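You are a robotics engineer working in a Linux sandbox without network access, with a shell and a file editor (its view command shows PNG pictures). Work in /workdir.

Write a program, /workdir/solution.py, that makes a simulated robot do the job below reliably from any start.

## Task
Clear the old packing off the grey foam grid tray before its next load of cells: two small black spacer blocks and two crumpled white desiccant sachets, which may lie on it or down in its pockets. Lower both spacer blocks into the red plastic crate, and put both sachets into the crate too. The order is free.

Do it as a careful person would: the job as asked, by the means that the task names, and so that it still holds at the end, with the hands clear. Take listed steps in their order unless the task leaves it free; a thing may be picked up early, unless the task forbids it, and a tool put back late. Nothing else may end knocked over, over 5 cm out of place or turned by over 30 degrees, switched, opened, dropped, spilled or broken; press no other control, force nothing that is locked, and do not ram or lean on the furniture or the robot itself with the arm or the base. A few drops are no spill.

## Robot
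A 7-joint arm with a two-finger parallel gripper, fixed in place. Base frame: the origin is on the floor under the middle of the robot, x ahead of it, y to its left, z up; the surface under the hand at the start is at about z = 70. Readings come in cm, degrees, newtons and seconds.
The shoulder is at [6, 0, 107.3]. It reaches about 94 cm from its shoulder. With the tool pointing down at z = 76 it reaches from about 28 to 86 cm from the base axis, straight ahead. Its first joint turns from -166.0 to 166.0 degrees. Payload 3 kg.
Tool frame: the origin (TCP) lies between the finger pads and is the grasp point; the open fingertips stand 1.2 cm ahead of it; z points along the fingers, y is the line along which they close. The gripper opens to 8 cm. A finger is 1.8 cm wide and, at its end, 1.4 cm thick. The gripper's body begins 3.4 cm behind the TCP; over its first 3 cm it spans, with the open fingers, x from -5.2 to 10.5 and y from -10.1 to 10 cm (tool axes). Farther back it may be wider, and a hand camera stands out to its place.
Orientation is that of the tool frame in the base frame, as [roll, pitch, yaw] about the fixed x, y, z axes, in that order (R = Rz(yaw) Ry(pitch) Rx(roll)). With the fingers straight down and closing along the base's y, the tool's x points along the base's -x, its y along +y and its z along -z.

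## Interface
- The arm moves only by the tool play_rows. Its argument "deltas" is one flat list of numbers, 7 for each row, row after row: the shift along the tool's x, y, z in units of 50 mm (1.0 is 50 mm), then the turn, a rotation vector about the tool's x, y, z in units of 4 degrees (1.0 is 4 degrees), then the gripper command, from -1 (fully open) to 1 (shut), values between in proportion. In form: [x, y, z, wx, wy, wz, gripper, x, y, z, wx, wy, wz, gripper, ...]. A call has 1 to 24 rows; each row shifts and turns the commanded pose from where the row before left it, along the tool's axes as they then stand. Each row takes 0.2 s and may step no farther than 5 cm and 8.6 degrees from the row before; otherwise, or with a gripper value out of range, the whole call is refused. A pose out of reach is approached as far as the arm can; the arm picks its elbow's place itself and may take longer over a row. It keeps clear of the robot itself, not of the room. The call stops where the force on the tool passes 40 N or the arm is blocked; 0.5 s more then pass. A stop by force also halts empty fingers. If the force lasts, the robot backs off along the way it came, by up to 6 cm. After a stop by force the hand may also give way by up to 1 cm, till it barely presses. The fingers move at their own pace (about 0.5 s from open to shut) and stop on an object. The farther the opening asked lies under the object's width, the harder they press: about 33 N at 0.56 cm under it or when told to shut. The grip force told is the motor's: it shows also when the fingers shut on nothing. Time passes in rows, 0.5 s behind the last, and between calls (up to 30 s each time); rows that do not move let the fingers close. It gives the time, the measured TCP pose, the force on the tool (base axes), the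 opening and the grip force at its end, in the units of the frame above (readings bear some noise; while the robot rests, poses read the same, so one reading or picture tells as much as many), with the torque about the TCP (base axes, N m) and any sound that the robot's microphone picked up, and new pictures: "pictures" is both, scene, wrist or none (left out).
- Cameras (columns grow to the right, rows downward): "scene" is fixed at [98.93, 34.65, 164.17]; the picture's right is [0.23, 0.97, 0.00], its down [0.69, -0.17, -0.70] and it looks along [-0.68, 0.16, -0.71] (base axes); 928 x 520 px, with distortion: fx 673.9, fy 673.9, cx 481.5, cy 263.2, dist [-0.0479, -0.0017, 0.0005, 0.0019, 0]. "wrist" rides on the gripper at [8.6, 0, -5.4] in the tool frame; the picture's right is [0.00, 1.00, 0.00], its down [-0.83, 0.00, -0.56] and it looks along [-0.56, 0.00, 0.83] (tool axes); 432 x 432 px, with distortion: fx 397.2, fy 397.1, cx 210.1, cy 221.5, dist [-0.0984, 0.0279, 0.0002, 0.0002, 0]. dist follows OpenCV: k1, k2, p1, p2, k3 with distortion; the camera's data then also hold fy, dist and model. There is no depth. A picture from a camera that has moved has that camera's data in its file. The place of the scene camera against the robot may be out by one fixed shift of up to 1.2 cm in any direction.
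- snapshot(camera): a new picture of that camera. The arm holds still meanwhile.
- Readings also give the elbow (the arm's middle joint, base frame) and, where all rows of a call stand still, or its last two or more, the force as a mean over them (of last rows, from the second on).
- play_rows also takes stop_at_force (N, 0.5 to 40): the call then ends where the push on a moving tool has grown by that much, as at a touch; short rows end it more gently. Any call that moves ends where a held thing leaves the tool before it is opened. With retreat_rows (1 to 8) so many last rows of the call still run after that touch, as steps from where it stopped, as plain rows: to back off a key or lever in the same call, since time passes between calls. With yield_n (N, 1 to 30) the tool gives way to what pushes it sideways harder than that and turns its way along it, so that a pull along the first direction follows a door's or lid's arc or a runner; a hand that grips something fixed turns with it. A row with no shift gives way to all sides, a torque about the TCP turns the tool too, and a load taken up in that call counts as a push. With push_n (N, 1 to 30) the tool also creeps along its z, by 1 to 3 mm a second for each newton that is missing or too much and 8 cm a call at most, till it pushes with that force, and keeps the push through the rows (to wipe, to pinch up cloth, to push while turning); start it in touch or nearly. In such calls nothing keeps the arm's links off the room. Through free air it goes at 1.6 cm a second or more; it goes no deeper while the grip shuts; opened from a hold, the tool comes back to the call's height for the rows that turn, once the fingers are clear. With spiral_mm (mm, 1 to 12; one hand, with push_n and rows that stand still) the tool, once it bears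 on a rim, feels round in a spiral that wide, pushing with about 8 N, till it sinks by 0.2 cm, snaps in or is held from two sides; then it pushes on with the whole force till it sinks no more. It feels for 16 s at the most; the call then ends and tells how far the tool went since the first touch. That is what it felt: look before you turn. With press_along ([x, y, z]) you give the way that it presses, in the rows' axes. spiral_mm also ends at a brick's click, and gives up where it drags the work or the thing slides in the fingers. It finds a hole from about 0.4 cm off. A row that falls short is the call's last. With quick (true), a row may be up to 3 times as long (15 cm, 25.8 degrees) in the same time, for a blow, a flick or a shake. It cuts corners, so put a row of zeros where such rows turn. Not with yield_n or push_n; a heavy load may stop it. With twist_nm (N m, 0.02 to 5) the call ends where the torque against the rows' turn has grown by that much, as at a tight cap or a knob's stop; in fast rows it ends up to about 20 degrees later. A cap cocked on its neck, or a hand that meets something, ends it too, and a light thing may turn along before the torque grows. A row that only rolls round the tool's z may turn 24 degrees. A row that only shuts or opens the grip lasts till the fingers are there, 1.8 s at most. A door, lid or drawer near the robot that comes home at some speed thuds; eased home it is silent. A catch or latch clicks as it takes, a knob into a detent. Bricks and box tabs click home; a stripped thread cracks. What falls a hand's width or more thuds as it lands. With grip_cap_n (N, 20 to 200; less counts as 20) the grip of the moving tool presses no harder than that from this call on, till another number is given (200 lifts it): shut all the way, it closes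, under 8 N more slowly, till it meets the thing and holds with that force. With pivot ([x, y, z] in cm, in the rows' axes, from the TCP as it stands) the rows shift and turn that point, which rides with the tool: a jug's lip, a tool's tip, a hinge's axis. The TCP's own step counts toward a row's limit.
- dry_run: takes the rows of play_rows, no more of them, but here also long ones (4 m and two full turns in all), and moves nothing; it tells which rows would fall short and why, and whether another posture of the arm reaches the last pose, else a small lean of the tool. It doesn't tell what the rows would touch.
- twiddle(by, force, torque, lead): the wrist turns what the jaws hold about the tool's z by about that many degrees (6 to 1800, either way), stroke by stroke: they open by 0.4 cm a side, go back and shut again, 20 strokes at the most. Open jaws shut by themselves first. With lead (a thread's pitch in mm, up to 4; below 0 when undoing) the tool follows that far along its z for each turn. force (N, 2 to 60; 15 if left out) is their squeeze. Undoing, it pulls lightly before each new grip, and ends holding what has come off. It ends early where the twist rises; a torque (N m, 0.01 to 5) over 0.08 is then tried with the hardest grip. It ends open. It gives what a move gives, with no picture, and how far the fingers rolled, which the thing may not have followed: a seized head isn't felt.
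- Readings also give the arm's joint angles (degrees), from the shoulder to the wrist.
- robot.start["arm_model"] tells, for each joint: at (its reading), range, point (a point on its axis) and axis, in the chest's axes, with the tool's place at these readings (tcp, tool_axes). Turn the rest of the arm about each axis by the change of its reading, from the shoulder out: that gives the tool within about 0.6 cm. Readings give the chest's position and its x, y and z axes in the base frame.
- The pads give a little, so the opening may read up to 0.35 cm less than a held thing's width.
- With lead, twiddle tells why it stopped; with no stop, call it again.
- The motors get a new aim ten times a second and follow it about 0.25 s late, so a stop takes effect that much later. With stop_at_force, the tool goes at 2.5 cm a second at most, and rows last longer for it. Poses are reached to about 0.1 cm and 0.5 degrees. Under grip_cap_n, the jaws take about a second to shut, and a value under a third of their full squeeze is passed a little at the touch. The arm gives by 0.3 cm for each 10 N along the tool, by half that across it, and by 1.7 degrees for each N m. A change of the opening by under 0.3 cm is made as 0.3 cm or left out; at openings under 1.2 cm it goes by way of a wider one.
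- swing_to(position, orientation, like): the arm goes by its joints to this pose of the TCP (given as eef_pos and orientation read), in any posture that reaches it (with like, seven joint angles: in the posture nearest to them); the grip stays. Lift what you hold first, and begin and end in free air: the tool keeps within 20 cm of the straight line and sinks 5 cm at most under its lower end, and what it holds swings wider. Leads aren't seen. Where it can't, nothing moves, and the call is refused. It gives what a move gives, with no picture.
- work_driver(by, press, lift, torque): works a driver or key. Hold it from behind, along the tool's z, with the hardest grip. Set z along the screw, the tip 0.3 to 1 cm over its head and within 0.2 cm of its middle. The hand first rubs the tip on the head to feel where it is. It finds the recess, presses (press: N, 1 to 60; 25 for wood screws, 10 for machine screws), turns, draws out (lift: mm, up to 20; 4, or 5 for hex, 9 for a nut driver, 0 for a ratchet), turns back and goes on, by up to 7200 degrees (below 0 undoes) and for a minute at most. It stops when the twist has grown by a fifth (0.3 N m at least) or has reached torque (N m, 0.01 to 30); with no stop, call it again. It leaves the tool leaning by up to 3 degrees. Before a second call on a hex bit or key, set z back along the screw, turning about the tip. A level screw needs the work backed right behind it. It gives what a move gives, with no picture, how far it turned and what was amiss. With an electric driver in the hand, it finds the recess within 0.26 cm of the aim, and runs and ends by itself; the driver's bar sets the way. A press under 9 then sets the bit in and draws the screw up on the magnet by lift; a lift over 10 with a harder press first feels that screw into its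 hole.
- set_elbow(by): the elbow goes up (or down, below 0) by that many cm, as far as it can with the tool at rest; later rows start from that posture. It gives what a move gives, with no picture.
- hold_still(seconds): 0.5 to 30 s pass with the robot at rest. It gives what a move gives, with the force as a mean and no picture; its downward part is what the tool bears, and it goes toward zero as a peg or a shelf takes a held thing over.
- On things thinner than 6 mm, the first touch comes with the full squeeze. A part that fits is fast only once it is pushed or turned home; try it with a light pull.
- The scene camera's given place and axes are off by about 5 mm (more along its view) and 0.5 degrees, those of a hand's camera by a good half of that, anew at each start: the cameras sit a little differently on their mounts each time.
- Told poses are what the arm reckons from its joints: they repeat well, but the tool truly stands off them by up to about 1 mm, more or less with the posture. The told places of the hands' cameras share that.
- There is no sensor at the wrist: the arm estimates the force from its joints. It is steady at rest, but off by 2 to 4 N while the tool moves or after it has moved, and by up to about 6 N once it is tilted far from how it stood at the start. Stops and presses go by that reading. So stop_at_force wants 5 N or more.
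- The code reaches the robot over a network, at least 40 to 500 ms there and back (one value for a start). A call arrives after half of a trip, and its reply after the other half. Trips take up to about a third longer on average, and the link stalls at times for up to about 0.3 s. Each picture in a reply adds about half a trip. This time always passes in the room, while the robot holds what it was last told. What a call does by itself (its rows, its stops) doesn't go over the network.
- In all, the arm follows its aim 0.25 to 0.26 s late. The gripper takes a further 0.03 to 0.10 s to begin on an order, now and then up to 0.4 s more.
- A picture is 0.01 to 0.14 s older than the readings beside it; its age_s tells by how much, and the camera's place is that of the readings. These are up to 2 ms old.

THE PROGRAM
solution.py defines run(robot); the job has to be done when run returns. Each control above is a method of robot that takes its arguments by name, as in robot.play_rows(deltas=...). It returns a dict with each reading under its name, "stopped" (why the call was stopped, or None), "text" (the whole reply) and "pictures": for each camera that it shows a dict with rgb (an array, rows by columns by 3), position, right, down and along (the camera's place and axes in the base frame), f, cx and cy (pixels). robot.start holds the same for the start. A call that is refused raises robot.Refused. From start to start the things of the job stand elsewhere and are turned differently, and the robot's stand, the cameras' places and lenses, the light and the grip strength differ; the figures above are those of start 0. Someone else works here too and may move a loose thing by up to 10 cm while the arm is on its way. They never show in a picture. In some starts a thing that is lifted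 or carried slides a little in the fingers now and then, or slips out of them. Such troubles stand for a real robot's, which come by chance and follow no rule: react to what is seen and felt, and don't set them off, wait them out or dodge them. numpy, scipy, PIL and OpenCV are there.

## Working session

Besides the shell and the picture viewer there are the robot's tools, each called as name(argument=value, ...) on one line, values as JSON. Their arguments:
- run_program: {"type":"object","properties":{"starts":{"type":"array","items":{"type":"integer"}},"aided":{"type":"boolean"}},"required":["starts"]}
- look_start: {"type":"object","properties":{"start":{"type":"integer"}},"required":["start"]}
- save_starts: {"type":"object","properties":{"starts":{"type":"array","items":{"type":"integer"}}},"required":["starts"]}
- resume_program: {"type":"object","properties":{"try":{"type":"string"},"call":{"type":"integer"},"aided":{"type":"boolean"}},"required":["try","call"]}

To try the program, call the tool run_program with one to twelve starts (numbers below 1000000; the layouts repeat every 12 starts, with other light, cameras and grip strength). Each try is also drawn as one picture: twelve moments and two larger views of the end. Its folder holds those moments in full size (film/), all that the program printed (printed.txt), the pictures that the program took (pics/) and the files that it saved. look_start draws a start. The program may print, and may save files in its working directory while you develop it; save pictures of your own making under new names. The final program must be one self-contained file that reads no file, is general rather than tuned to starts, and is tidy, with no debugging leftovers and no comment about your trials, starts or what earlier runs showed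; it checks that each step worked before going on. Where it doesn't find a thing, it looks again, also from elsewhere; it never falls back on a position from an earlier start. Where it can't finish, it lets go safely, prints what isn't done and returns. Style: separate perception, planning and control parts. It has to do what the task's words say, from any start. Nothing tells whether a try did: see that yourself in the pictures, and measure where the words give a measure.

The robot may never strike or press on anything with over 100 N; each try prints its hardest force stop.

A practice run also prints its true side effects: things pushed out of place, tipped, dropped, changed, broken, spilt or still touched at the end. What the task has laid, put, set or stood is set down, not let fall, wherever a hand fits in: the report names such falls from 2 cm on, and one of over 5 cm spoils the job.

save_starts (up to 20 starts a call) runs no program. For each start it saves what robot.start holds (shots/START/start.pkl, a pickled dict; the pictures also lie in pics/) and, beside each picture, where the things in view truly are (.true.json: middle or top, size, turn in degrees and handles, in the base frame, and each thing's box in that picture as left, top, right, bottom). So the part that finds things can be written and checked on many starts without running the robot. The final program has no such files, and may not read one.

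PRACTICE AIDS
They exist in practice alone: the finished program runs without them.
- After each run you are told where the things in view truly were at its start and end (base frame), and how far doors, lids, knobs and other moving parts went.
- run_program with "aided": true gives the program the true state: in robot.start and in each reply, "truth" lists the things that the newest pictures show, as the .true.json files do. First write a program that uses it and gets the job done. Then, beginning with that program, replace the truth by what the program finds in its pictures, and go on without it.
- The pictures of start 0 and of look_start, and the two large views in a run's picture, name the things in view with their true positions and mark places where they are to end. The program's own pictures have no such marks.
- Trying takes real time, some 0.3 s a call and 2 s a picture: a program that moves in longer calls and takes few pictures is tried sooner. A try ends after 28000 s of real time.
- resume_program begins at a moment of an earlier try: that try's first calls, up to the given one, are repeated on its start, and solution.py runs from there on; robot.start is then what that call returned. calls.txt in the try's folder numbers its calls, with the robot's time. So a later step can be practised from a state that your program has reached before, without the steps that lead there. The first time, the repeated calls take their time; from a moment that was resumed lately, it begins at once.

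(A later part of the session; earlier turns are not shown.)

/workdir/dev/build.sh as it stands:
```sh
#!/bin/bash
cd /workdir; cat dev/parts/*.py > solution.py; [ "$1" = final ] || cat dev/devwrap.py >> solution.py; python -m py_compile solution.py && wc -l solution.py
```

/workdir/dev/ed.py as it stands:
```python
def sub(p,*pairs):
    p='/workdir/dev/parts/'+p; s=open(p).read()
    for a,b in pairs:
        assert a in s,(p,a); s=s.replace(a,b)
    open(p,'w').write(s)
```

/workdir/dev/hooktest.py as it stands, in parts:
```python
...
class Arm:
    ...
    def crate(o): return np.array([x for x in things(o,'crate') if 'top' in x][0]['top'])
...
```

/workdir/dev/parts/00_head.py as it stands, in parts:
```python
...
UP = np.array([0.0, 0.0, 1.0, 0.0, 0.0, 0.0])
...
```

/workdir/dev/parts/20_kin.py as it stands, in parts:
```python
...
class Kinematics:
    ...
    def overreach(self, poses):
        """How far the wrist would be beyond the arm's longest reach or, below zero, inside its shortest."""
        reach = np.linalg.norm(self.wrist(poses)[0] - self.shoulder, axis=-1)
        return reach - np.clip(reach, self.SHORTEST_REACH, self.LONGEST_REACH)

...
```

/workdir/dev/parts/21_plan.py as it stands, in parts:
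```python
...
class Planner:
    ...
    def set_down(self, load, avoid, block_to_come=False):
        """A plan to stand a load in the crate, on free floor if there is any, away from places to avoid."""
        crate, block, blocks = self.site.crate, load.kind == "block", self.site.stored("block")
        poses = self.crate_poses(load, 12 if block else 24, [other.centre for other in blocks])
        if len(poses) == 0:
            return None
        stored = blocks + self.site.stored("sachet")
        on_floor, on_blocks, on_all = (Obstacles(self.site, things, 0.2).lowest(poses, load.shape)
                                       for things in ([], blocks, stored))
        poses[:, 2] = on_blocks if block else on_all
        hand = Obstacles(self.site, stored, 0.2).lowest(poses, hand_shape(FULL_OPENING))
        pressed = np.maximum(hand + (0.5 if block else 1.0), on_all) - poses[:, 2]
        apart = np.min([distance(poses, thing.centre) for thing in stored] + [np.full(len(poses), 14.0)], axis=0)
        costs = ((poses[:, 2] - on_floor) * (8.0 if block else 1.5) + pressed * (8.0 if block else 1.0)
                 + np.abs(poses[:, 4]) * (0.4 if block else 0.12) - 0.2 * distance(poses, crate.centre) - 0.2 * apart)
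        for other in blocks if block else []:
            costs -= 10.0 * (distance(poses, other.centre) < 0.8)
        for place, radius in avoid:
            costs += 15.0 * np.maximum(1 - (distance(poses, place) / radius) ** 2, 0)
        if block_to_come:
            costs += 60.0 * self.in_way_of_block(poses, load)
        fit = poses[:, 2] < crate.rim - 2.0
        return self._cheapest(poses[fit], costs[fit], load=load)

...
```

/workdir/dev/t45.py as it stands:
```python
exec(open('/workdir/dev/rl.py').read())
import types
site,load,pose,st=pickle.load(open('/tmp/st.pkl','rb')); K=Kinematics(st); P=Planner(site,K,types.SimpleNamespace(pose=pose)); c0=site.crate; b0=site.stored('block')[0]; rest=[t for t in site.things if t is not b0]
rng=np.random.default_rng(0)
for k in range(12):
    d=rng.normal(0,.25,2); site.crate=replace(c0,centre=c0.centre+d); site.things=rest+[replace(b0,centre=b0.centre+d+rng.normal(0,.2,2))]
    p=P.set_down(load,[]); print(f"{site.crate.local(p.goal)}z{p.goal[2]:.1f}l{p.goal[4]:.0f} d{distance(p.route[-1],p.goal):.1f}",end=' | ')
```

```bash
cd /workdir; python - <<'EOF'
import sys; sys.path.insert(0,'dev')
from ed import sub
sub('21_plan.py',
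('''        for other in blocks if block else []:
''','''        costs += 3.0 * self.kinematics.overreach(poses + UP * (crate.rim + 4.0 - poses[:, 2:3]))
        for other in blocks if block else []:
'''))
EOF
python dev/t10.py "(0,1,2,3)" "(0,3,7,9)"; python dev/t10.py "(1,0,3,2)" "(0,3,7,9)"; python dev/t45.py; dev/build.sh
```

```text
0 b[-6.8 -6.8]z83.8 l0 p0.0 d82.8| b[-5.3  3.4]z84.1 l-9 p0.0 d83.3| s[-6.6 -3.4]z88.5 l0 p0.0 d82.8| s[ 3.  -6.8]z89.7 l24 p0.0 d87.7| 0.9
3 b[-6.8 -6.8]z83.8 l0 p0.0 d82.8| b[-6.8  6.8]z83.8 l0 p0.0 d82.8| s[ 1.2 -6.8]z86.7 l12 p0.0 d84.1| s[-6.7 -0. ]z88.1 l0 p0.0 d82.8| 0.9
7 b[-6.8 -6.8]z83.8 l0 p0.0 d82.8| b[-6.8  6.8]z83.8 l0 p0.0 d82.8| s[2.2 6.9]z87.1 l18 p0.0 d85.5| s[-6.8 -0. ]z88.1 l0 p0.0 d82.8| 0.8
9 b[-6.8 -6.8]z83.8 l0 p0.0 d82.8| b[-6.8  5.7]z83.8 l0 p0.0 d82.8| s[ 2.2 -6.8]z87.1 l18 p0.0 d85.6| s[0.2 4.6]z88.5 l-18 p0.0 d86.0| 0.9
0 b[-6.8 -6.8]z83.8 l0 p0.0 d82.8| b[-5.3  3.4]z84.0 l-9 p0.0 d83.3| s[ 1.1 -6.8]z88.1 l-18 p0.0 d85.9| s[-5.2  6.8]z89.0 l-12 p0.0 d83.9| 0.9
3 b[-6.8  6.8]z83.8 l0 p0.0 d82.8| b[-6.8 -6.8]z83.8 l0 p0.0 d82.8| s[ 1.2 -6.9]z88.1 l12 p0.0 d84.1| s[-6.5  1.1]z87.9 l0 p0.0 d82.8| 0.9
7 b[-6.8 -6.8]z83.8 l0 p0.0 d82.8| b[-6.8  6.8]z83.8 l0 p0.0 d82.8| s[-6.8 -0. ]z88.1 l0 p0.0 d82.8| s[2.2 6.9]z87.1 l18 p0.7 d85.5| 0.9
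9 b[-6.8 -6.8]z83.8 l0 p0.0 d82.8| b[-6.8  5.7]z83.8 l0 p0.0 d82.8| s[ 2.1 -6.9]z88.6 l18 p0.0 d85.6| s[-6.5 -0. ]z87.6 l0 p0.0 d82.8| 0.8
[-6.   4.6]z84.0l-6 d0.6 | [-6.4  3.4]z83.9l-3 d0.9 | [-6.   4.6]z84.0l-6 d0.3 | [-6.   4.6]z84.0l-6 d0.3 | [-6.   4.6]z84.0l-6 d0.5 | [-6.   4.6]z84.0l-6 d0.9 | [-5.3  3.4]z84.0l-9 d0.0 | [-6.   4.6]z84.0l-6 d0.6 | [-5.3  3.4]z84.0l-9 d0.0 | [-6.   4.6]z84.0l-6 d0.5 | [-6.   3.4]z84.0l-6 d0.4 | [-6.   4.6]z84.0l-6 d0.6 | 1648 solution.py
```

run_program(starts=[1284,1212,1296,1308,1203,1209,1207], aided=true)

```text
start 1284: the program ran to its end; ended at 294 s after 144 calls; force stops 0; side effects: none; picture: runs/043_start1284/film.png
truly, at the start (base frame, cm): spacer block middle [19.0, 60.7, 75.7], turned 45.0 degrees; reject crate top [47.4, 74.9, 81.3], turned 135.0 degrees; spacer block middle [48.5, 31.2, 75.7], turned 45.0 degrees; desiccant sachet middle [32.7, 37.9, 82.2], turned 45.0 degrees; desiccant sachet middle [4.4, 65.9, 82.9], turned 45.0 degrees
truly, at the end (base frame, cm): spacer block middle [47.3, 64.8, 82.6], turned 45.0 degrees; reject crate top [47.3, 75.1, 81.3], turned 135.0 degrees; spacer block middle [39.9, 73.4, 82.6], turned 45.0 degrees; desiccant sachet middle [43.5, 69.0, 85.7], turned -47.0 degrees; desiccant sachet middle [53.6, 71.7, 86.3], turned 143.0 degrees; reject crate middle [47.3, 75.1, 88.6], turned 135.0 degrees
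1x Done: both spacer blocks and both sachets are

start 1212: the program ran to its end; ended at 265 s after 140 calls; force stops 0; side effects: none; picture: runs/043_start1212/film.png
truly, at the start (base frame, cm): spacer block middle [19.0, 60.7, 75.7], turned 45.0 degrees; reject crate top [47.4, 75.0, 81.3], turned 135.0 degrees; spacer block middle [48.5, 31.2, 75.7], turned 45.0 degrees; desiccant sachet middle [32.7, 37.9, 82.2], turned 45.0 degrees; desiccant sachet middle [4.3, 65.9, 82.9], turned 45.0 degrees
truly, at the end (base frame, cm): spacer block middle [46.3, 65.5, 82.6], turned 32.0 degrees; reject crate top [47.3, 75.0, 81.3], turned 135.0 degrees; spacer block middle [40.0, 74.1, 82.6], turned 45.0 degrees; desiccant sachet middle [43.3, 69.7, 85.8], turned 134.0 degrees; desiccant sachet middle [54.7, 71.9, 86.3], turned -38.0 degrees; reject crate middle [47.3, 75.0, 88.6], turned 135.0 degrees
1x a block slipped out of the fingers; 1x Done: both spacer blocks and both sachets are

start 1296: the program ran to its end; ended at 245 s after 138 calls; force stops 0; side effects: none; picture: runs/043_start1296/film.png
truly, at the start (base frame, cm): spacer block middle [19.0, 60.7, 75.7], turned 45.0 degrees; reject crate top [47.4, 74.9, 81.3], turned 135.0 degrees; spacer block middle [48.5, 31.2, 75.7], turned 45.0 degrees; desiccant sachet middle [32.7, 37.9, 82.2], turned 45.0 degrees; desiccant sachet middle [4.4, 65.9, 82.9], turned 45.0 degrees
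truly, at the end (base frame, cm): spacer block middle [47.0, 65.0, 82.6], turned 44.0 degrees; reject crate top [47.3, 75.0, 81.3], turned 135.0 degrees; spacer block middle [40.7, 73.1, 82.6], turned 44.0 degrees; desiccant sachet middle [44.8, 67.5, 88.3], turned 139.0 degrees; desiccant sachet middle [39.2, 76.1, 89.0], turned 146.0 degrees; reject crate middle [47.3, 75.0, 88.6], turned 135.0 degrees; foam grid tray middle [49.8, 91.6, 75.0], turned 45.0 degrees
1x Done: both spacer blocks and both sachets are

start 1308: the program ran to its end; ended at 270 s after 138 calls; force stops 0; side effects: none; picture: runs/043_start1308/film.png
truly, at the start (base frame, cm): spacer block middle [19.0, 60.7, 75.7], turned 45.0 degrees; reject crate top [47.4, 75.0, 81.3], turned 135.0 degrees; spacer block middle [48.5, 31.2, 75.7], turned 45.0 degrees; desiccant sachet middle [32.7, 37.9, 82.2], turned 45.0 degrees; desiccant sachet middle [4.3, 65.9, 82.9], turned 45.0 degrees
truly, at the end (base frame, cm): spacer block middle [47.4, 65.4, 82.6], turned 45.0 degrees; reject crate top [47.3, 75.1, 81.3], turned 135.0 degrees; spacer block middle [40.6, 73.2, 82.6], turned 45.0 degrees; desiccant sachet middle [43.8, 68.6, 85.7], turned 135.0 degrees; desiccant sachet middle [53.9, 70.5, 86.3], turned 116.0 degrees; reject crate middle [47.3, 75.1, 88.6], turned 135.0 degrees
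1x Done: both spacer blocks and both sachets are

start 1203: the program ran to its end; ended at 264 s after 137 calls; force stops 0; side effects: none; picture: runs/043_start1203/film.png
truly, at the start (base frame, cm): spacer block middle [21.3, 56.6, 75.7], turned 45.0 degrees; reject crate top [49.7, 70.8, 81.3], turned 135.0 degrees; spacer block middle [50.7, 27.1, 75.7], turned 45.0 degrees; desiccant sachet middle [34.9, 33.8, 82.2], turned 45.0 degrees; desiccant sachet middle [6.6, 61.8, 82.9], turned 45.0 degrees
truly, at the end (base frame, cm): spacer block middle [49.9, 61.0, 82.6], turned 45.0 degrees; reject crate top [49.6, 70.9, 81.3], turned 135.0 degrees; spacer block middle [40.1, 70.7, 82.6], turned 45.0 degrees; desiccant sachet middle [45.0, 64.4, 85.6], turned 140.0 degrees; desiccant sachet middle [56.0, 67.5, 86.3], turned -37.0 degrees; reject crate middle [49.6, 70.9, 88.6], turned 135.0 degrees
1x Done: both spacer blocks and both sachets are

start 1209: the program ran to its end; ended at 312 s after 138 calls; force stops 0; side effects: none; picture: runs/043_start1209/film.png
truly, at the start (base frame, cm): spacer block middle [24.2, 55.5, 75.7], turned 45.0 degrees; reject crate top [52.6, 69.8, 81.3], turned 135.0 degrees; spacer block middle [53.6, 26.0, 75.7], turned 45.0 degrees; desiccant sachet middle [37.8, 32.7, 82.2], turned 45.0 degrees; desiccant sachet middle [9.5, 60.7, 82.9], turned 45.0 degrees
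truly, at the end (base frame, cm): spacer block middle [52.4, 60.1, 82.6], turned 45.0 degrees; reject crate top [52.4, 69.9, 81.3], turned 135.0 degrees; spacer block middle [43.5, 69.1, 82.6], turned 45.0 degrees; desiccant sachet middle [57.6, 65.1, 85.6], turned 139.0 degrees; desiccant sachet middle [47.1, 64.9, 86.3], turned 140.0 degrees; reject crate middle [52.4, 69.9, 88.6], turned 135.0 degrees
1x Done: both spacer blocks and both sachets are

start 1207: the program ran to its end; ended at 264 s after 139 calls; force stops 0; side effects: none; picture: runs/043_start1207/film.png
truly, at the start (base frame, cm): spacer block middle [36.7, 43.7, 75.7], turned 45.0 degrees; reject crate top [65.1, 58.0, 81.3], turned 135.0 degrees; spacer block middle [66.2, 14.2, 75.7], turned 45.0 degrees; desiccant sachet middle [50.3, 20.9, 82.2], turned 45.0 degrees; desiccant sachet middle [22.0, 48.9, 82.9], turned 45.0 degrees
truly, at the end (base frame, cm): spacer block middle [64.8, 48.1, 82.6], turned 45.0 degrees; reject crate top [65.0, 58.1, 81.3], turned 135.0 degrees; spacer block middle [55.0, 57.7, 82.6], turned -135.0 degrees; desiccant sachet middle [59.7, 62.3, 85.6], turned 135.0 degrees; desiccant sachet middle [62.0, 52.1, 86.4], turned 135.0 degrees; reject crate middle [65.0, 58.1, 88.6], turned 135.0 degrees
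1x Done: both spacer blocks and both sachets are
```

```bash
cd /workdir; ls; ls dev dev/parts dev/bak; cat dev/build.sh; wc -l dev/parts/*.py
```

```text
__pycache__
dev
pics
runs
shots
solution.py
start0
dev:
aided1.py
aided2.py
bak
build.sh
cal.pkl
col.sh
collect.py
devcol.py
devpush.py
devsab.py
devwrap.py
ds.py
ed.py
hooktest.py
jt.py
lib.txt
lib2.txt
load.py
m0.png
m1.png
m2.png
mkr2.py
mkrake.py
mkx.py
mont.py
mw.png
o.png
o1.py
o2.py
parts
push.sh
rl.py
s2.py
sab.sh
sheet.png
sheet.py
t1.py
t10.py
t10b.py
t11.py
t12.py
t13.py
t14.py
t15.py
t16.py
t17.py
t18.py
t19.py
t2.py
t20.py
t21.py
t22.py
t23.py
t24.py
t25.py
t26.py
t27.py
t28.py
t29.py
t3.py
t30.py
t31.py
t32.py
t33.py
t34.py
t35.py
t36.py
t37.py
t38.py
t39.py
t4.py
t40.py
t41.py
t42.py
t43.py
t44.py
t45.py
t5.py
t6.py
t7.py
t8.py
t9.py
tr.sh
util.py
x1.txt
x2.txt
x3.txt
x4.txt

dev/bak:
parts_022
parts_023b
parts_025
parts_037
parts_041
sol_025.py
sol_026.py
sol_031.py
sol_032.py

dev/parts:
00_head.py
10_view.py
11_tray.py
12_crate.py
13_things.py
14_site.py
20_kin.py
21_plan.py
30_arm.py
31_job.py
#!/bin/bash
cd /workdir; cat dev/parts/*.py > solution.py; [ "$1" = final ] || cat dev/devwrap.py >> solution.py; python -m py_compile solution.py && wc -l solution.py
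  119 dev/parts/00_head.py
  121 dev/parts/10_view.py
  123 dev/parts/11_tray.py
   94 dev/parts/12_crate.py
  212 dev/parts/13_things.py
  100 dev/parts/14_site.py
   83 dev/parts/20_kin.py
  283 dev/parts/21_plan.py
   66 dev/parts/30_arm.py
  390 dev/parts/31_job.py
 1591 total
```

```bash
cd /workdir; cp -r dev/parts dev/bak/parts_043; cat dev/parts/00_head.py dev/parts/10_view.py dev/parts/11_tray.py dev/parts/12_crate.py
```

```text
"""Clear two spacer blocks and two desiccant sachets off a foam grid tray into a red crate.

Lengths are in cm and angles in degrees, in the robot's base frame. A pose is an array
[x, y, z, azimuth, lean, roll]: with the fingers down, the azimuth is the bearing of the tool's -x,
a positive lean tips the fingers toward that bearing, and the roll turns them about it.
"""
from dataclasses import dataclass, field, replace

import cv2
import numpy as np
from scipy import ndimage, optimize
from scipy.spatial import ConvexHull, KDTree
from scipy.spatial.transform import Rotation

# Sizes of the parts. The tray's u runs across its pockets and its v along them.
POCKET = np.array([7.8, 18.0])
POCKET_MOUTH = np.array([8.1, 18.3])
POCKET_PITCH = np.array([12.46, 20.85])
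POCKET_DEPTH = 5.7
CRATE_OUTER = np.array([30.0, 40.0])
CRATE_INNER = np.array([26.2, 36.2])
CRATE_HEIGHT = 17.0
CRATE_FLOOR = 1.2
BLOCK = (3.5, 7.0, 2.7)
SACHET_LENGTH = 11.5
SACHET_THICKNESS = 6.9
SLOT_DEPTH = 2.2
ROBOT_RADIUS = 24.0
TABLE_HEIGHT = 70.0
TRAY_THICKNESS = 10.0
WANTED = {"block": 2, "sachet": 2}

# The hand, in the tool's axes.
FULL_OPENING = 8.0
FINGER_TIP = 1.2
FINGER_HALF_WIDTH = 0.9
FINGER_THICKNESS = 1.4
CAMERA_PLACE = np.array([8.6, 0.0, -5.4])
CAMERA_SLANT = 34.3
TOOL_DOWN = np.diag([-1.0, 1.0, -1.0])
UP = np.array([0.0, 0.0, 1.0, 0.0, 0.0, 0.0])


# ======================================================================================== geometry

def wrap(angle, period=360.0):
    return (angle + period / 2) % period - period / 2


def heading(angle):
    return np.stack([np.cos(np.radians(angle)), np.sin(np.radians(angle))], axis=-1)


def bearing(vector):
    return np.degrees(np.arctan2(vector[..., 1], vector[..., 0]))


def at_height(xy, z):
    xy = np.asarray(xy, float)
    return np.concatenate([xy, np.broadcast_to(z, xy.shape[:-1])[..., None]], axis=-1)


def combinations(*values):
    """Every combination of the given values, one to a row."""
    return np.stack(np.meshgrid(*values, indexing="ij"), axis=-1).reshape(-1, len(values)).astype(float)


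def tool_axes(pose):
    angles = np.asarray(pose, float)[..., 3:] * [1, -1, 1]
    return Rotation.from_euler("ZYX", angles, degrees=True).as_matrix() @ TOOL_DOWN


def placed(shape, pose):
    """Where points given in the tool's axes lie at a pose, or at each of several."""
    return shape @ np.swapaxes(tool_axes(pose), -1, -2) + pose[..., None, :3]


def pose_with(tool_point, place, angles):
    """The pose or poses with these angles that bring a point of the tool to a place."""
    place, angles = np.broadcast_arrays(np.asarray(place, float), np.asarray(angles, float))
    pose = np.concatenate([place, angles], axis=-1)
    pose[..., :3] -= np.einsum("...ij,...j->...i", tool_axes(pose), np.asarray(tool_point, float))
    return pose


def distance(first, second):
    """Distance in the plan."""
    return np.linalg.norm(np.asarray(first)[..., :2] - np.asarray(second)[..., :2], axis=-1)


@dataclass(frozen=True, eq=False)
class Frame:
    """A level frame: its origin in the plan and the bearing of its first axis."""
    centre: np.ndarray
    yaw: float

    def local(self, points):
        return (np.asarray(points)[..., :2] - self.centre) @ heading(np.array([self.yaw, self.yaw + 90])).T

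    def world(self, uv):
        return self.centre + np.asarray(uv) @ heading(np.array([self.yaw, self.yaw + 90]))


def reading_to_pose(reply, near_azimuth):
    axes = Rotation.from_euler("xyz", reply["orientation"], degrees=True).as_matrix()
    azimuth, pitch, roll = Rotation.from_matrix(axes @ TOOL_DOWN).as_euler("ZYX", degrees=True)
    return np.array([*reply["eef_pos"], near_azimuth + wrap(azimuth - near_azimuth), -pitch, roll])


def subdivide(waypoints, step, turn):
    """Poses through the waypoints, no more than a step and a turn apart."""
    path = [np.asarray(waypoints[0], float)]
    for goal in waypoints[1:]:
        change = goal - path[-1]
        count = int(np.ceil(max(np.linalg.norm(change[:3]) / step, np.linalg.norm(change[3:]) / turn, 1e-6)))
        path.extend(np.linspace(path[-1], goal, count + 1)[1:])


# ====================================================================================== perception

@dataclass(eq=False)
class View:
    """A picture and the camera that took it; the columns of axes are right, down and along."""
    rgb: np.ndarray
    position: np.ndarray
    axes: np.ndarray
    lens: tuple

    @classmethod
    def of(cls, picture):
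        axes = np.column_stack([picture[name] for name in ("right", "down", "along")])
        lens = (picture["f"], picture.get("fy", picture["f"]), picture["cx"], picture["cy"],
                *picture.get("dist", np.zeros(5)))
        return cls(np.asarray(picture["rgb"]), np.asarray(picture["position"], float), axes, lens)

    def remounted(self, error):
        """The view with a mounting error put right: a shift and a rotation vector in camera axes."""
        turn = Rotation.from_rotvec(error[3:], degrees=True).as_matrix()
        return replace(self, position=self.position + self.axes @ error[:3], axes=self.axes @ turn)

    def project(self, points):
        fx, fy, cx, cy, k1, k2, p1, p2, k3 = self.lens
        local = (points - self.position) @ self.axes
        x, y = np.moveaxis(np.clip(local[..., :2] / np.maximum(local[..., 2:], 1e-3), -1.2, 1.2), -1, 0)
        r2 = x * x + y * y
        radial = 1 + r2 * (k1 + r2 * (k2 + r2 * k3))
        return np.stack([fx * (x * radial + 2 * p1 * x * y + p2 * (r2 + 2 * x * x)) + cx,
                         fy * (y * radial + 2 * p2 * x * y + p1 * (r2 + 2 * y * y)) + cy], axis=-1)

    def on_level(self, pixels, z):
        """Where the rays through these pixels meet a level."""
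        fx, fy, cx, cy, *distortion = self.lens
        matrix = np.array([[fx, 0, cx], [0, fy, cy], [0, 0, 1.0]])
        flat = cv2.undistortPoints(np.asarray(pixels, float).reshape(-1, 1, 2), matrix, np.array(distortion))
        rays = at_height(flat[:, 0], 1.0) @ self.axes.T
        return self.position + rays * ((z - self.position[2]) / rays[:, 2])[:, None]

    def sample(self, points, image=None):
        """The picture's values at a two-dimensional array of points."""
        pixels = self.project(points).astype(np.float32)
        image = self.rgb if image is None else image
        return cv2.remap(image, pixels, None, cv2.INTER_LINEAR, borderMode=cv2.BORDER_REPLICATE)

    def shows(self, points, border=3):
        """Which points fall inside the picture and clear of the open fingers."""
        column, row = np.moveaxis(self.project(points), -1, 0)
        height, width = self.rgb.shape[:2]
        inside = (column > border) & (column < width - border) & (row > border) & (row < height - border)
        local = (points - self.position) @ self.axes
        fingers = (np.abs(local[..., 0]) > 0.30 * local[..., 2]) & (local[..., 1] > 0.235 * local[..., 2])
        return inside & ~fingers

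    def grey(self, blur=0.6):
        return cv2.GaussianBlur(self.rgb.astype(np.float32).mean(axis=2), (0, 0), blur)

    def brightness(self):
        """The level of the picture's well lit parts."""
        return float(np.percentile(self.rgb[::4, ::4].mean(axis=2), 85))


@dataclass(eq=False)
class Cloud:
    """Points measured by stereo, laid out as the picture of a rectified view, and the two views taken."""
    points: np.ndarray
    valid: np.ndarray
    rectified: View
    views: tuple

    @property
    def colours(self):
        return self.rectified.rgb

    def rise(self, points):
        """How far above these points the surface measured along their rays lies; zero where none was."""
        pixels = np.round(self.rectified.project(points)).astype(int)
        inside = np.clip(pixels, 0, np.array(self.valid.shape[::-1]) - 1)
        column, row = inside.T
        measured = self.valid[row, column] & np.all(pixels == inside, axis=1)
        return measured * (self.points[row, column, 2] - points[:, 2])


def likeness(first, second, window=(7, 7)):
    """The correlation of two pictures around each pixel, kept low where they are plain."""
    def covariance(a, b):
        return cv2.blur(a * b, window) - cv2.blur(a, window) * cv2.blur(b, window)

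    first, second = first.astype(float), second.astype(float)
    return covariance(first, second) / np.sqrt((covariance(first, first) + 1) * (covariance(second, second) + 1))


def stereo(left, right, nearest=13.0):
    """The cloud from two views a small step apart along the picture's rows."""
    base = right.position - left.position
    across = base / np.linalg.norm(base)
    down = np.cross(left.axes[:, 2], across)
    down /= np.linalg.norm(down)
    focal, (height, width) = left.lens[0], left.rgb.shape[:2]
    reach = focal * np.linalg.norm(base)
    span = 16 * int(np.ceil(reach / nearest / 16))
    column, row = np.meshgrid(np.arange(-span, width) - width / 2, np.arange(height) - height / 2)
    rays = (column[..., None] * across + row[..., None] * down) / focal + np.cross(across, down)
    first, second = (view.sample(view.position + rays, cv2.GaussianBlur(view.rgb, (0, 0), 0.6)) for view in (left, right))
    matcher = cv2.StereoSGBM_create(0, span, 5, P1=300, P2=2400, disp12MaxDiff=1, preFilterCap=31,
                                    uniquenessRatio=8, speckleWindowSize=120, speckleRange=1,
                                    mode=cv2.STEREO_SGBM_MODE_HH)
    gain = 1.0
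    for _ in range(2):
        disparity = matcher.compute(first, cv2.convertScaleAbs(second, alpha=gain))[:, span:] / 16.0
        points = left.position + rays[:, span:] * (reach / np.maximum(disparity, 1.0))[..., None]
        greys = [view.sample(points, view.grey()) + 1 for view in (left, right)]
        valid = (disparity > 1) & (points[..., 2] > TABLE_HEIGHT - 10) & left.shows(points) & right.shows(points)
        valid &= likeness(*greys) > 0.35
        if valid.any():
            gain = float(np.median((greys[0] / greys[1])[valid]))
    rectified = View(first[:, span:].astype(np.float32), left.position, np.column_stack([across, down, np.cross(across, down)]),
                     (focal, focal, width / 2, height / 2, *np.zeros(5)))
    return Cloud(points, valid, rectified, (left, right))


@dataclass(frozen=True, eq=False)
class Tray(Frame):
    """The grid of pockets, centred on one of them, and the height of the foam's top."""
    top: float

    def pocket_index(self, points):
        return np.round(self.local(points) / POCKET_PITCH)

    def pocket_offset(self, points):
        return wrap(self.local(points), POCKET_PITCH)

    def in_pocket(self, points, margin=0.0):
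        return np.all(np.abs(self.pocket_offset(points)) < POCKET / 2 - margin, axis=-1)

    def height(self, points, margin=0.0):
        return self.top - POCKET_DEPTH * self.in_pocket(points, margin)


def find_tray(cloud):
    """The tray from the two levels and the period of its pockets, or None."""
    points = cloud.points[cloud.valid & ~is_red(cloud.colours)][::7]
    levels = TABLE_HEIGHT + TRAY_THICKNESS + np.arange(-5.0, 5.0, 0.1)
    counts = [np.sum(np.abs(points[:, 2] - level) < 0.4) for level in levels]
    top = points[np.abs(points[:, 2] - levels[np.argmax(counts)]) < 0.8]
    if len(top) < 500:
        return None
    level = float(np.median(top[:, 2]))
    floor = points[np.abs(points[:, 2] - level + POCKET_DEPTH) < 0.8]
    if len(floor) < 200:
        return None

    def candidate(yaw):
        frame = Frame(floor[:, :2].mean(axis=0), yaw)
        waves = [np.exp(2j * np.pi * frame.local(part) / POCKET_PITCH).mean(axis=0) for part in (floor, top)]
        return Tray(frame.world(np.angle(waves[0] - waves[1]) / (2 * np.pi) * POCKET_PITCH), yaw, level)

    def agreement(tray):
        return tray.in_pocket(floor).mean() - tray.in_pocket(top).mean()

    tray = max((candidate(yaw) for yaw in np.arange(-90.0, 90.0, 1.5)), key=agreement)
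    tray = max((Tray(tray.world(step[:2]), tray.yaw + step[2], level)
                for step in combinations(np.arange(-1.5, 1.6, 0.3), np.arange(-2, 2.1, 0.4), (-1.5, 0, 1.5))),
               key=agreement)
    return tray if agreement(tray) > 0.6 else None


def find_rims(tray, views, around):
    """Points on the pockets' rims around a place, as rows of x, y and the tray's axis that crosses the rim."""
    offsets = np.arange(-1.4, 1.41, 0.05)
    home, rims = tray.pocket_index(around), []
    for view in views:
        shade = np.log(view.grey() + 8)
        for *index, axis, side, part in combinations(range(-2, 3), range(-1, 2), (0, 1), (-1, 1), (-0.22, 0.22)):
            normal = np.eye(2)[int(axis)] * side
            tangent = np.abs(normal[::-1]) * POCKET
            middle = (home + index) * POCKET_PITCH + normal * POCKET_MOUTH / 2 + tangent * part
            run = np.linspace(-0.2, 0.2, 24)[:, None, None] * tangent
            points = at_height(tray.world(middle + run + offsets[:, None] * normal), tray.top)
            if view.shows(points).all():
                slope = np.median(ndimage.gaussian_filter1d(view.sample(points, shade), 1.5, order=1), axis=0)
                peak = 10 + np.argmax(slope[10:-10])
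                if slope[peak] > 0.012:
                    rims.append([*points[:, peak, :2].mean(axis=0), axis])
    return np.reshape(rims, (-1, 3))


def fit_tray(tray, rims):
    """The tray laid more exactly on points of its pockets' rims."""
    if len(rims) < 8:
        return tray
    anchor = tray.pocket_index(rims.mean(axis=0)) * POCKET_PITCH

    def moved(step):
        return Tray(tray.world(anchor + step[:2]), tray.yaw + step[2], tray.top)

    def misfit(step):
        gaps = np.abs(moved(step).pocket_offset(rims)) - POCKET_MOUTH / 2
        return np.r_[np.where(rims[:, 2] == 0, gaps[:, 0], gaps[:, 1]), 0.05 * step]

    step = np.zeros(3)
    for scale in (0.5, 0.15):
        step = optimize.least_squares(misfit, step, loss="cauchy", f_scale=scale).x
    return moved(step)


def calibrate(views, tray, around):
    """The hand camera's mounting error and the tray's height, from the foam's speckle seen from several sides."""
    cell, half, search = 0.06, 22, 28
    ticks = np.arange(-14, 14, cell)
    plan = at_height(tray.world(tray.local(around) + np.stack(np.meshgrid(ticks, ticks), axis=-1)), tray.top)
    flats = [view.sample(plan, view.grey()) for view in views]
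    flats = [flat - cv2.GaussianBlur(flat, (0, 0), 6) for flat in flats]
    usable = [ndimage.minimum_filter(view.shows(plan) & ~tray.in_pocket(plan, -0.1), 2 * half + 1) for view in views]
    edge, matches = half + search, [[] for _ in views]
    for row, column in combinations(*[range(edge, len(ticks) - edge, 14)] * 2).astype(int):
        patch = flats[0][row - half:row + half + 1, column - half:column + half + 1]
        for k in range(1, len(views)):
            if usable[0][row, column] and usable[k][row, column]:
                window = flats[k][row - edge:row + edge + 1, column - edge:column + edge + 1]
                scores = cv2.matchTemplate(window, patch, cv2.TM_CCOEFF_NORMED)
                if scores.max() > 0.5:
                    weights = np.maximum(scores - 0.9 * scores.max(), 0)
                    shift = (np.array(ndimage.center_of_mass(weights))[::-1] - search) * cell
                    twin = at_height(tray.world(tray.local(plan[row, column]) + shift), tray.top)
                    matches[k].append([views[0].project(plan[row, column]), views[k].project(twin)])
    pairs = [(view, np.array(pixels)) for view, pixels in zip(views, matches) if len(pixels) >= 8]
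    if len(pairs) < 2:
        return None

    def misfit(unknown):
        error, top = unknown[:6], tray.top + unknown[6]
        gaps = [views[0].remounted(error).on_level(pixels[:, 0], top) - view.remounted(error).on_level(pixels[:, 1], top)
                for view, pixels in pairs]
        return np.r_[np.vstack(gaps)[:, :2].ravel(), 0.15 * unknown]

    unknown = np.zeros(7)
    for scale in (0.5, 0.05):
        unknown = optimize.least_squares(misfit, unknown, loss="soft_l1", f_scale=scale, diff_step=None).x
    if np.median(np.abs(misfit(unknown))) > 0.1:
        return None
    return unknown[:6], tray.top + unknown[6]


@dataclass(frozen=True, eq=False)
class Crate(Frame):
    """The crate, with its short side along the first axis, and the height that it stands at."""
    base: float

    @property
    def floor(self):
        return self.base + CRATE_FLOOR

    @property
    def rim(self):
        return self.base + CRATE_HEIGHT

    def covers(self, points, margin=0.0):
        return np.all(np.abs(self.local(points)) < CRATE_OUTER / 2 + margin, axis=-1)

    def holds(self, points, margin=0.0):
        return np.all(np.abs(self.local(points)) < CRATE_INNER / 2 - margin, axis=-1)

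    def facing(self, place):
        """The outward normal of the wall that a place lies beyond."""
        offset = self.local(place)
        axis = np.argmax(np.abs(offset) - CRATE_OUTER / 2)
        return np.sign(offset[axis]) * heading(self.yaw + 90 * axis)

    def outside(self, points, eye):
        """How far points on the rim's level lie outside the crate's outline as seen from the eye."""
        corners = combinations((-0.5, 0.5), (-0.5, 0.5))
        foot = self.world(corners * (CRATE_OUTER - 2.0))
        foot = eye[:2] + (foot - eye[:2]) * (eye[2] - self.rim) / (eye[2] - self.base)
        sides = ConvexHull(np.vstack([self.world(corners * CRATE_OUTER), foot])).equations
        return (points[:, :2] @ sides[:, :2].T + sides[:, 2]).max(axis=1)


def is_red(colours):
    red, green, blue = np.moveaxis(np.asarray(colours, np.float32), -1, 0)
    return (red > 1.65 * green + 4) & (red > 1.5 * blue + 4) & (green < 1.6 * blue + 6)


def red_outline(view):
    """The pixels on the convex outline of the largest red patch, or None."""
    mask = is_red(cv2.GaussianBlur(view.rgb, (0, 0), 0.8))
    labels, count = ndimage.label(ndimage.binary_opening(mask, iterations=1), np.ones((3, 3)))
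    sizes = np.bincount(labels.ravel())[1:]
    if count == 0 or sizes.max() < 1500:
        return None
    contour = max(cv2.findContours(np.uint8(labels == 1 + sizes.argmax()), cv2.RETR_EXTERNAL, cv2.CHAIN_APPROX_NONE)[0], key=len)
    pixels = contour[::3, 0].astype(float)
    sides = ConvexHull(contour[:, 0]).equations
    on_hull = (pixels @ sides[:, :2].T + sides[:, 2]).max(axis=1) > -4
    inside = np.all((pixels > 3) & (pixels < np.array(mask.shape[::-1]) - 4), axis=1)
    return pixels[on_hull & inside]


def fit_crate(views, base, guess=None, in_hand=True):
    """The crate whose outline matches the red in the views, or None."""
    seen = []
    for view in views:
        pixels = red_outline(view)
        if pixels is not None and len(pixels) > 10 and view.position[2] > base + CRATE_HEIGHT + 5:
            points = view.on_level(pixels, base + CRATE_HEIGHT)
            seen.append((points[view.shows(points)] if in_hand else points, view.position))
    if sum(len(points) for points, _ in seen) < 40:
        return None
    if guess is None:
        middle = seen[0][0][:, :2]
        starts = [np.r_[(middle.min(axis=0) + middle.max(axis=0)) / 2, yaw] for yaw in range(-90, 90, 20)]
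    else:
        starts = [np.r_[guess.centre, guess.yaw]]

    def misfit(unknown, start):
        crate = Crate(unknown[:2], unknown[2], base)
        return np.concatenate([crate.outside(points, eye) for points, eye in seen] + [0.1 * (unknown - start)])

    fits = []
    for start in starts:
        unknown = start
        for scale in (2.0, 0.3):
            fit = optimize.least_squares(misfit, unknown, args=(start,), loss="cauchy", f_scale=scale)
            unknown = fit.x
        fits.append(fit)
    best = min(fits, key=lambda fit: fit.cost)
    return Crate(best.x[:2], best.x[2], base) if np.mean(np.abs(best.fun) < 1.0) > 0.5 else None


def moved_crate(view, crate):
    """The crate where a fixed camera shows it now, or None if it stands where that camera showed it before."""
    now = fit_crate([view], crate.base, crate, in_hand=False)
    if now is None or (distance(now.centre, crate.centre) < 1.5 and abs(now.yaw - crate.yaw) < 5.0):
        return None
    beyond = crate.outside(view.on_level(red_outline(view), crate.rim), view.position)
    return now if np.mean(beyond > 1.5) > 0.12 else None
```

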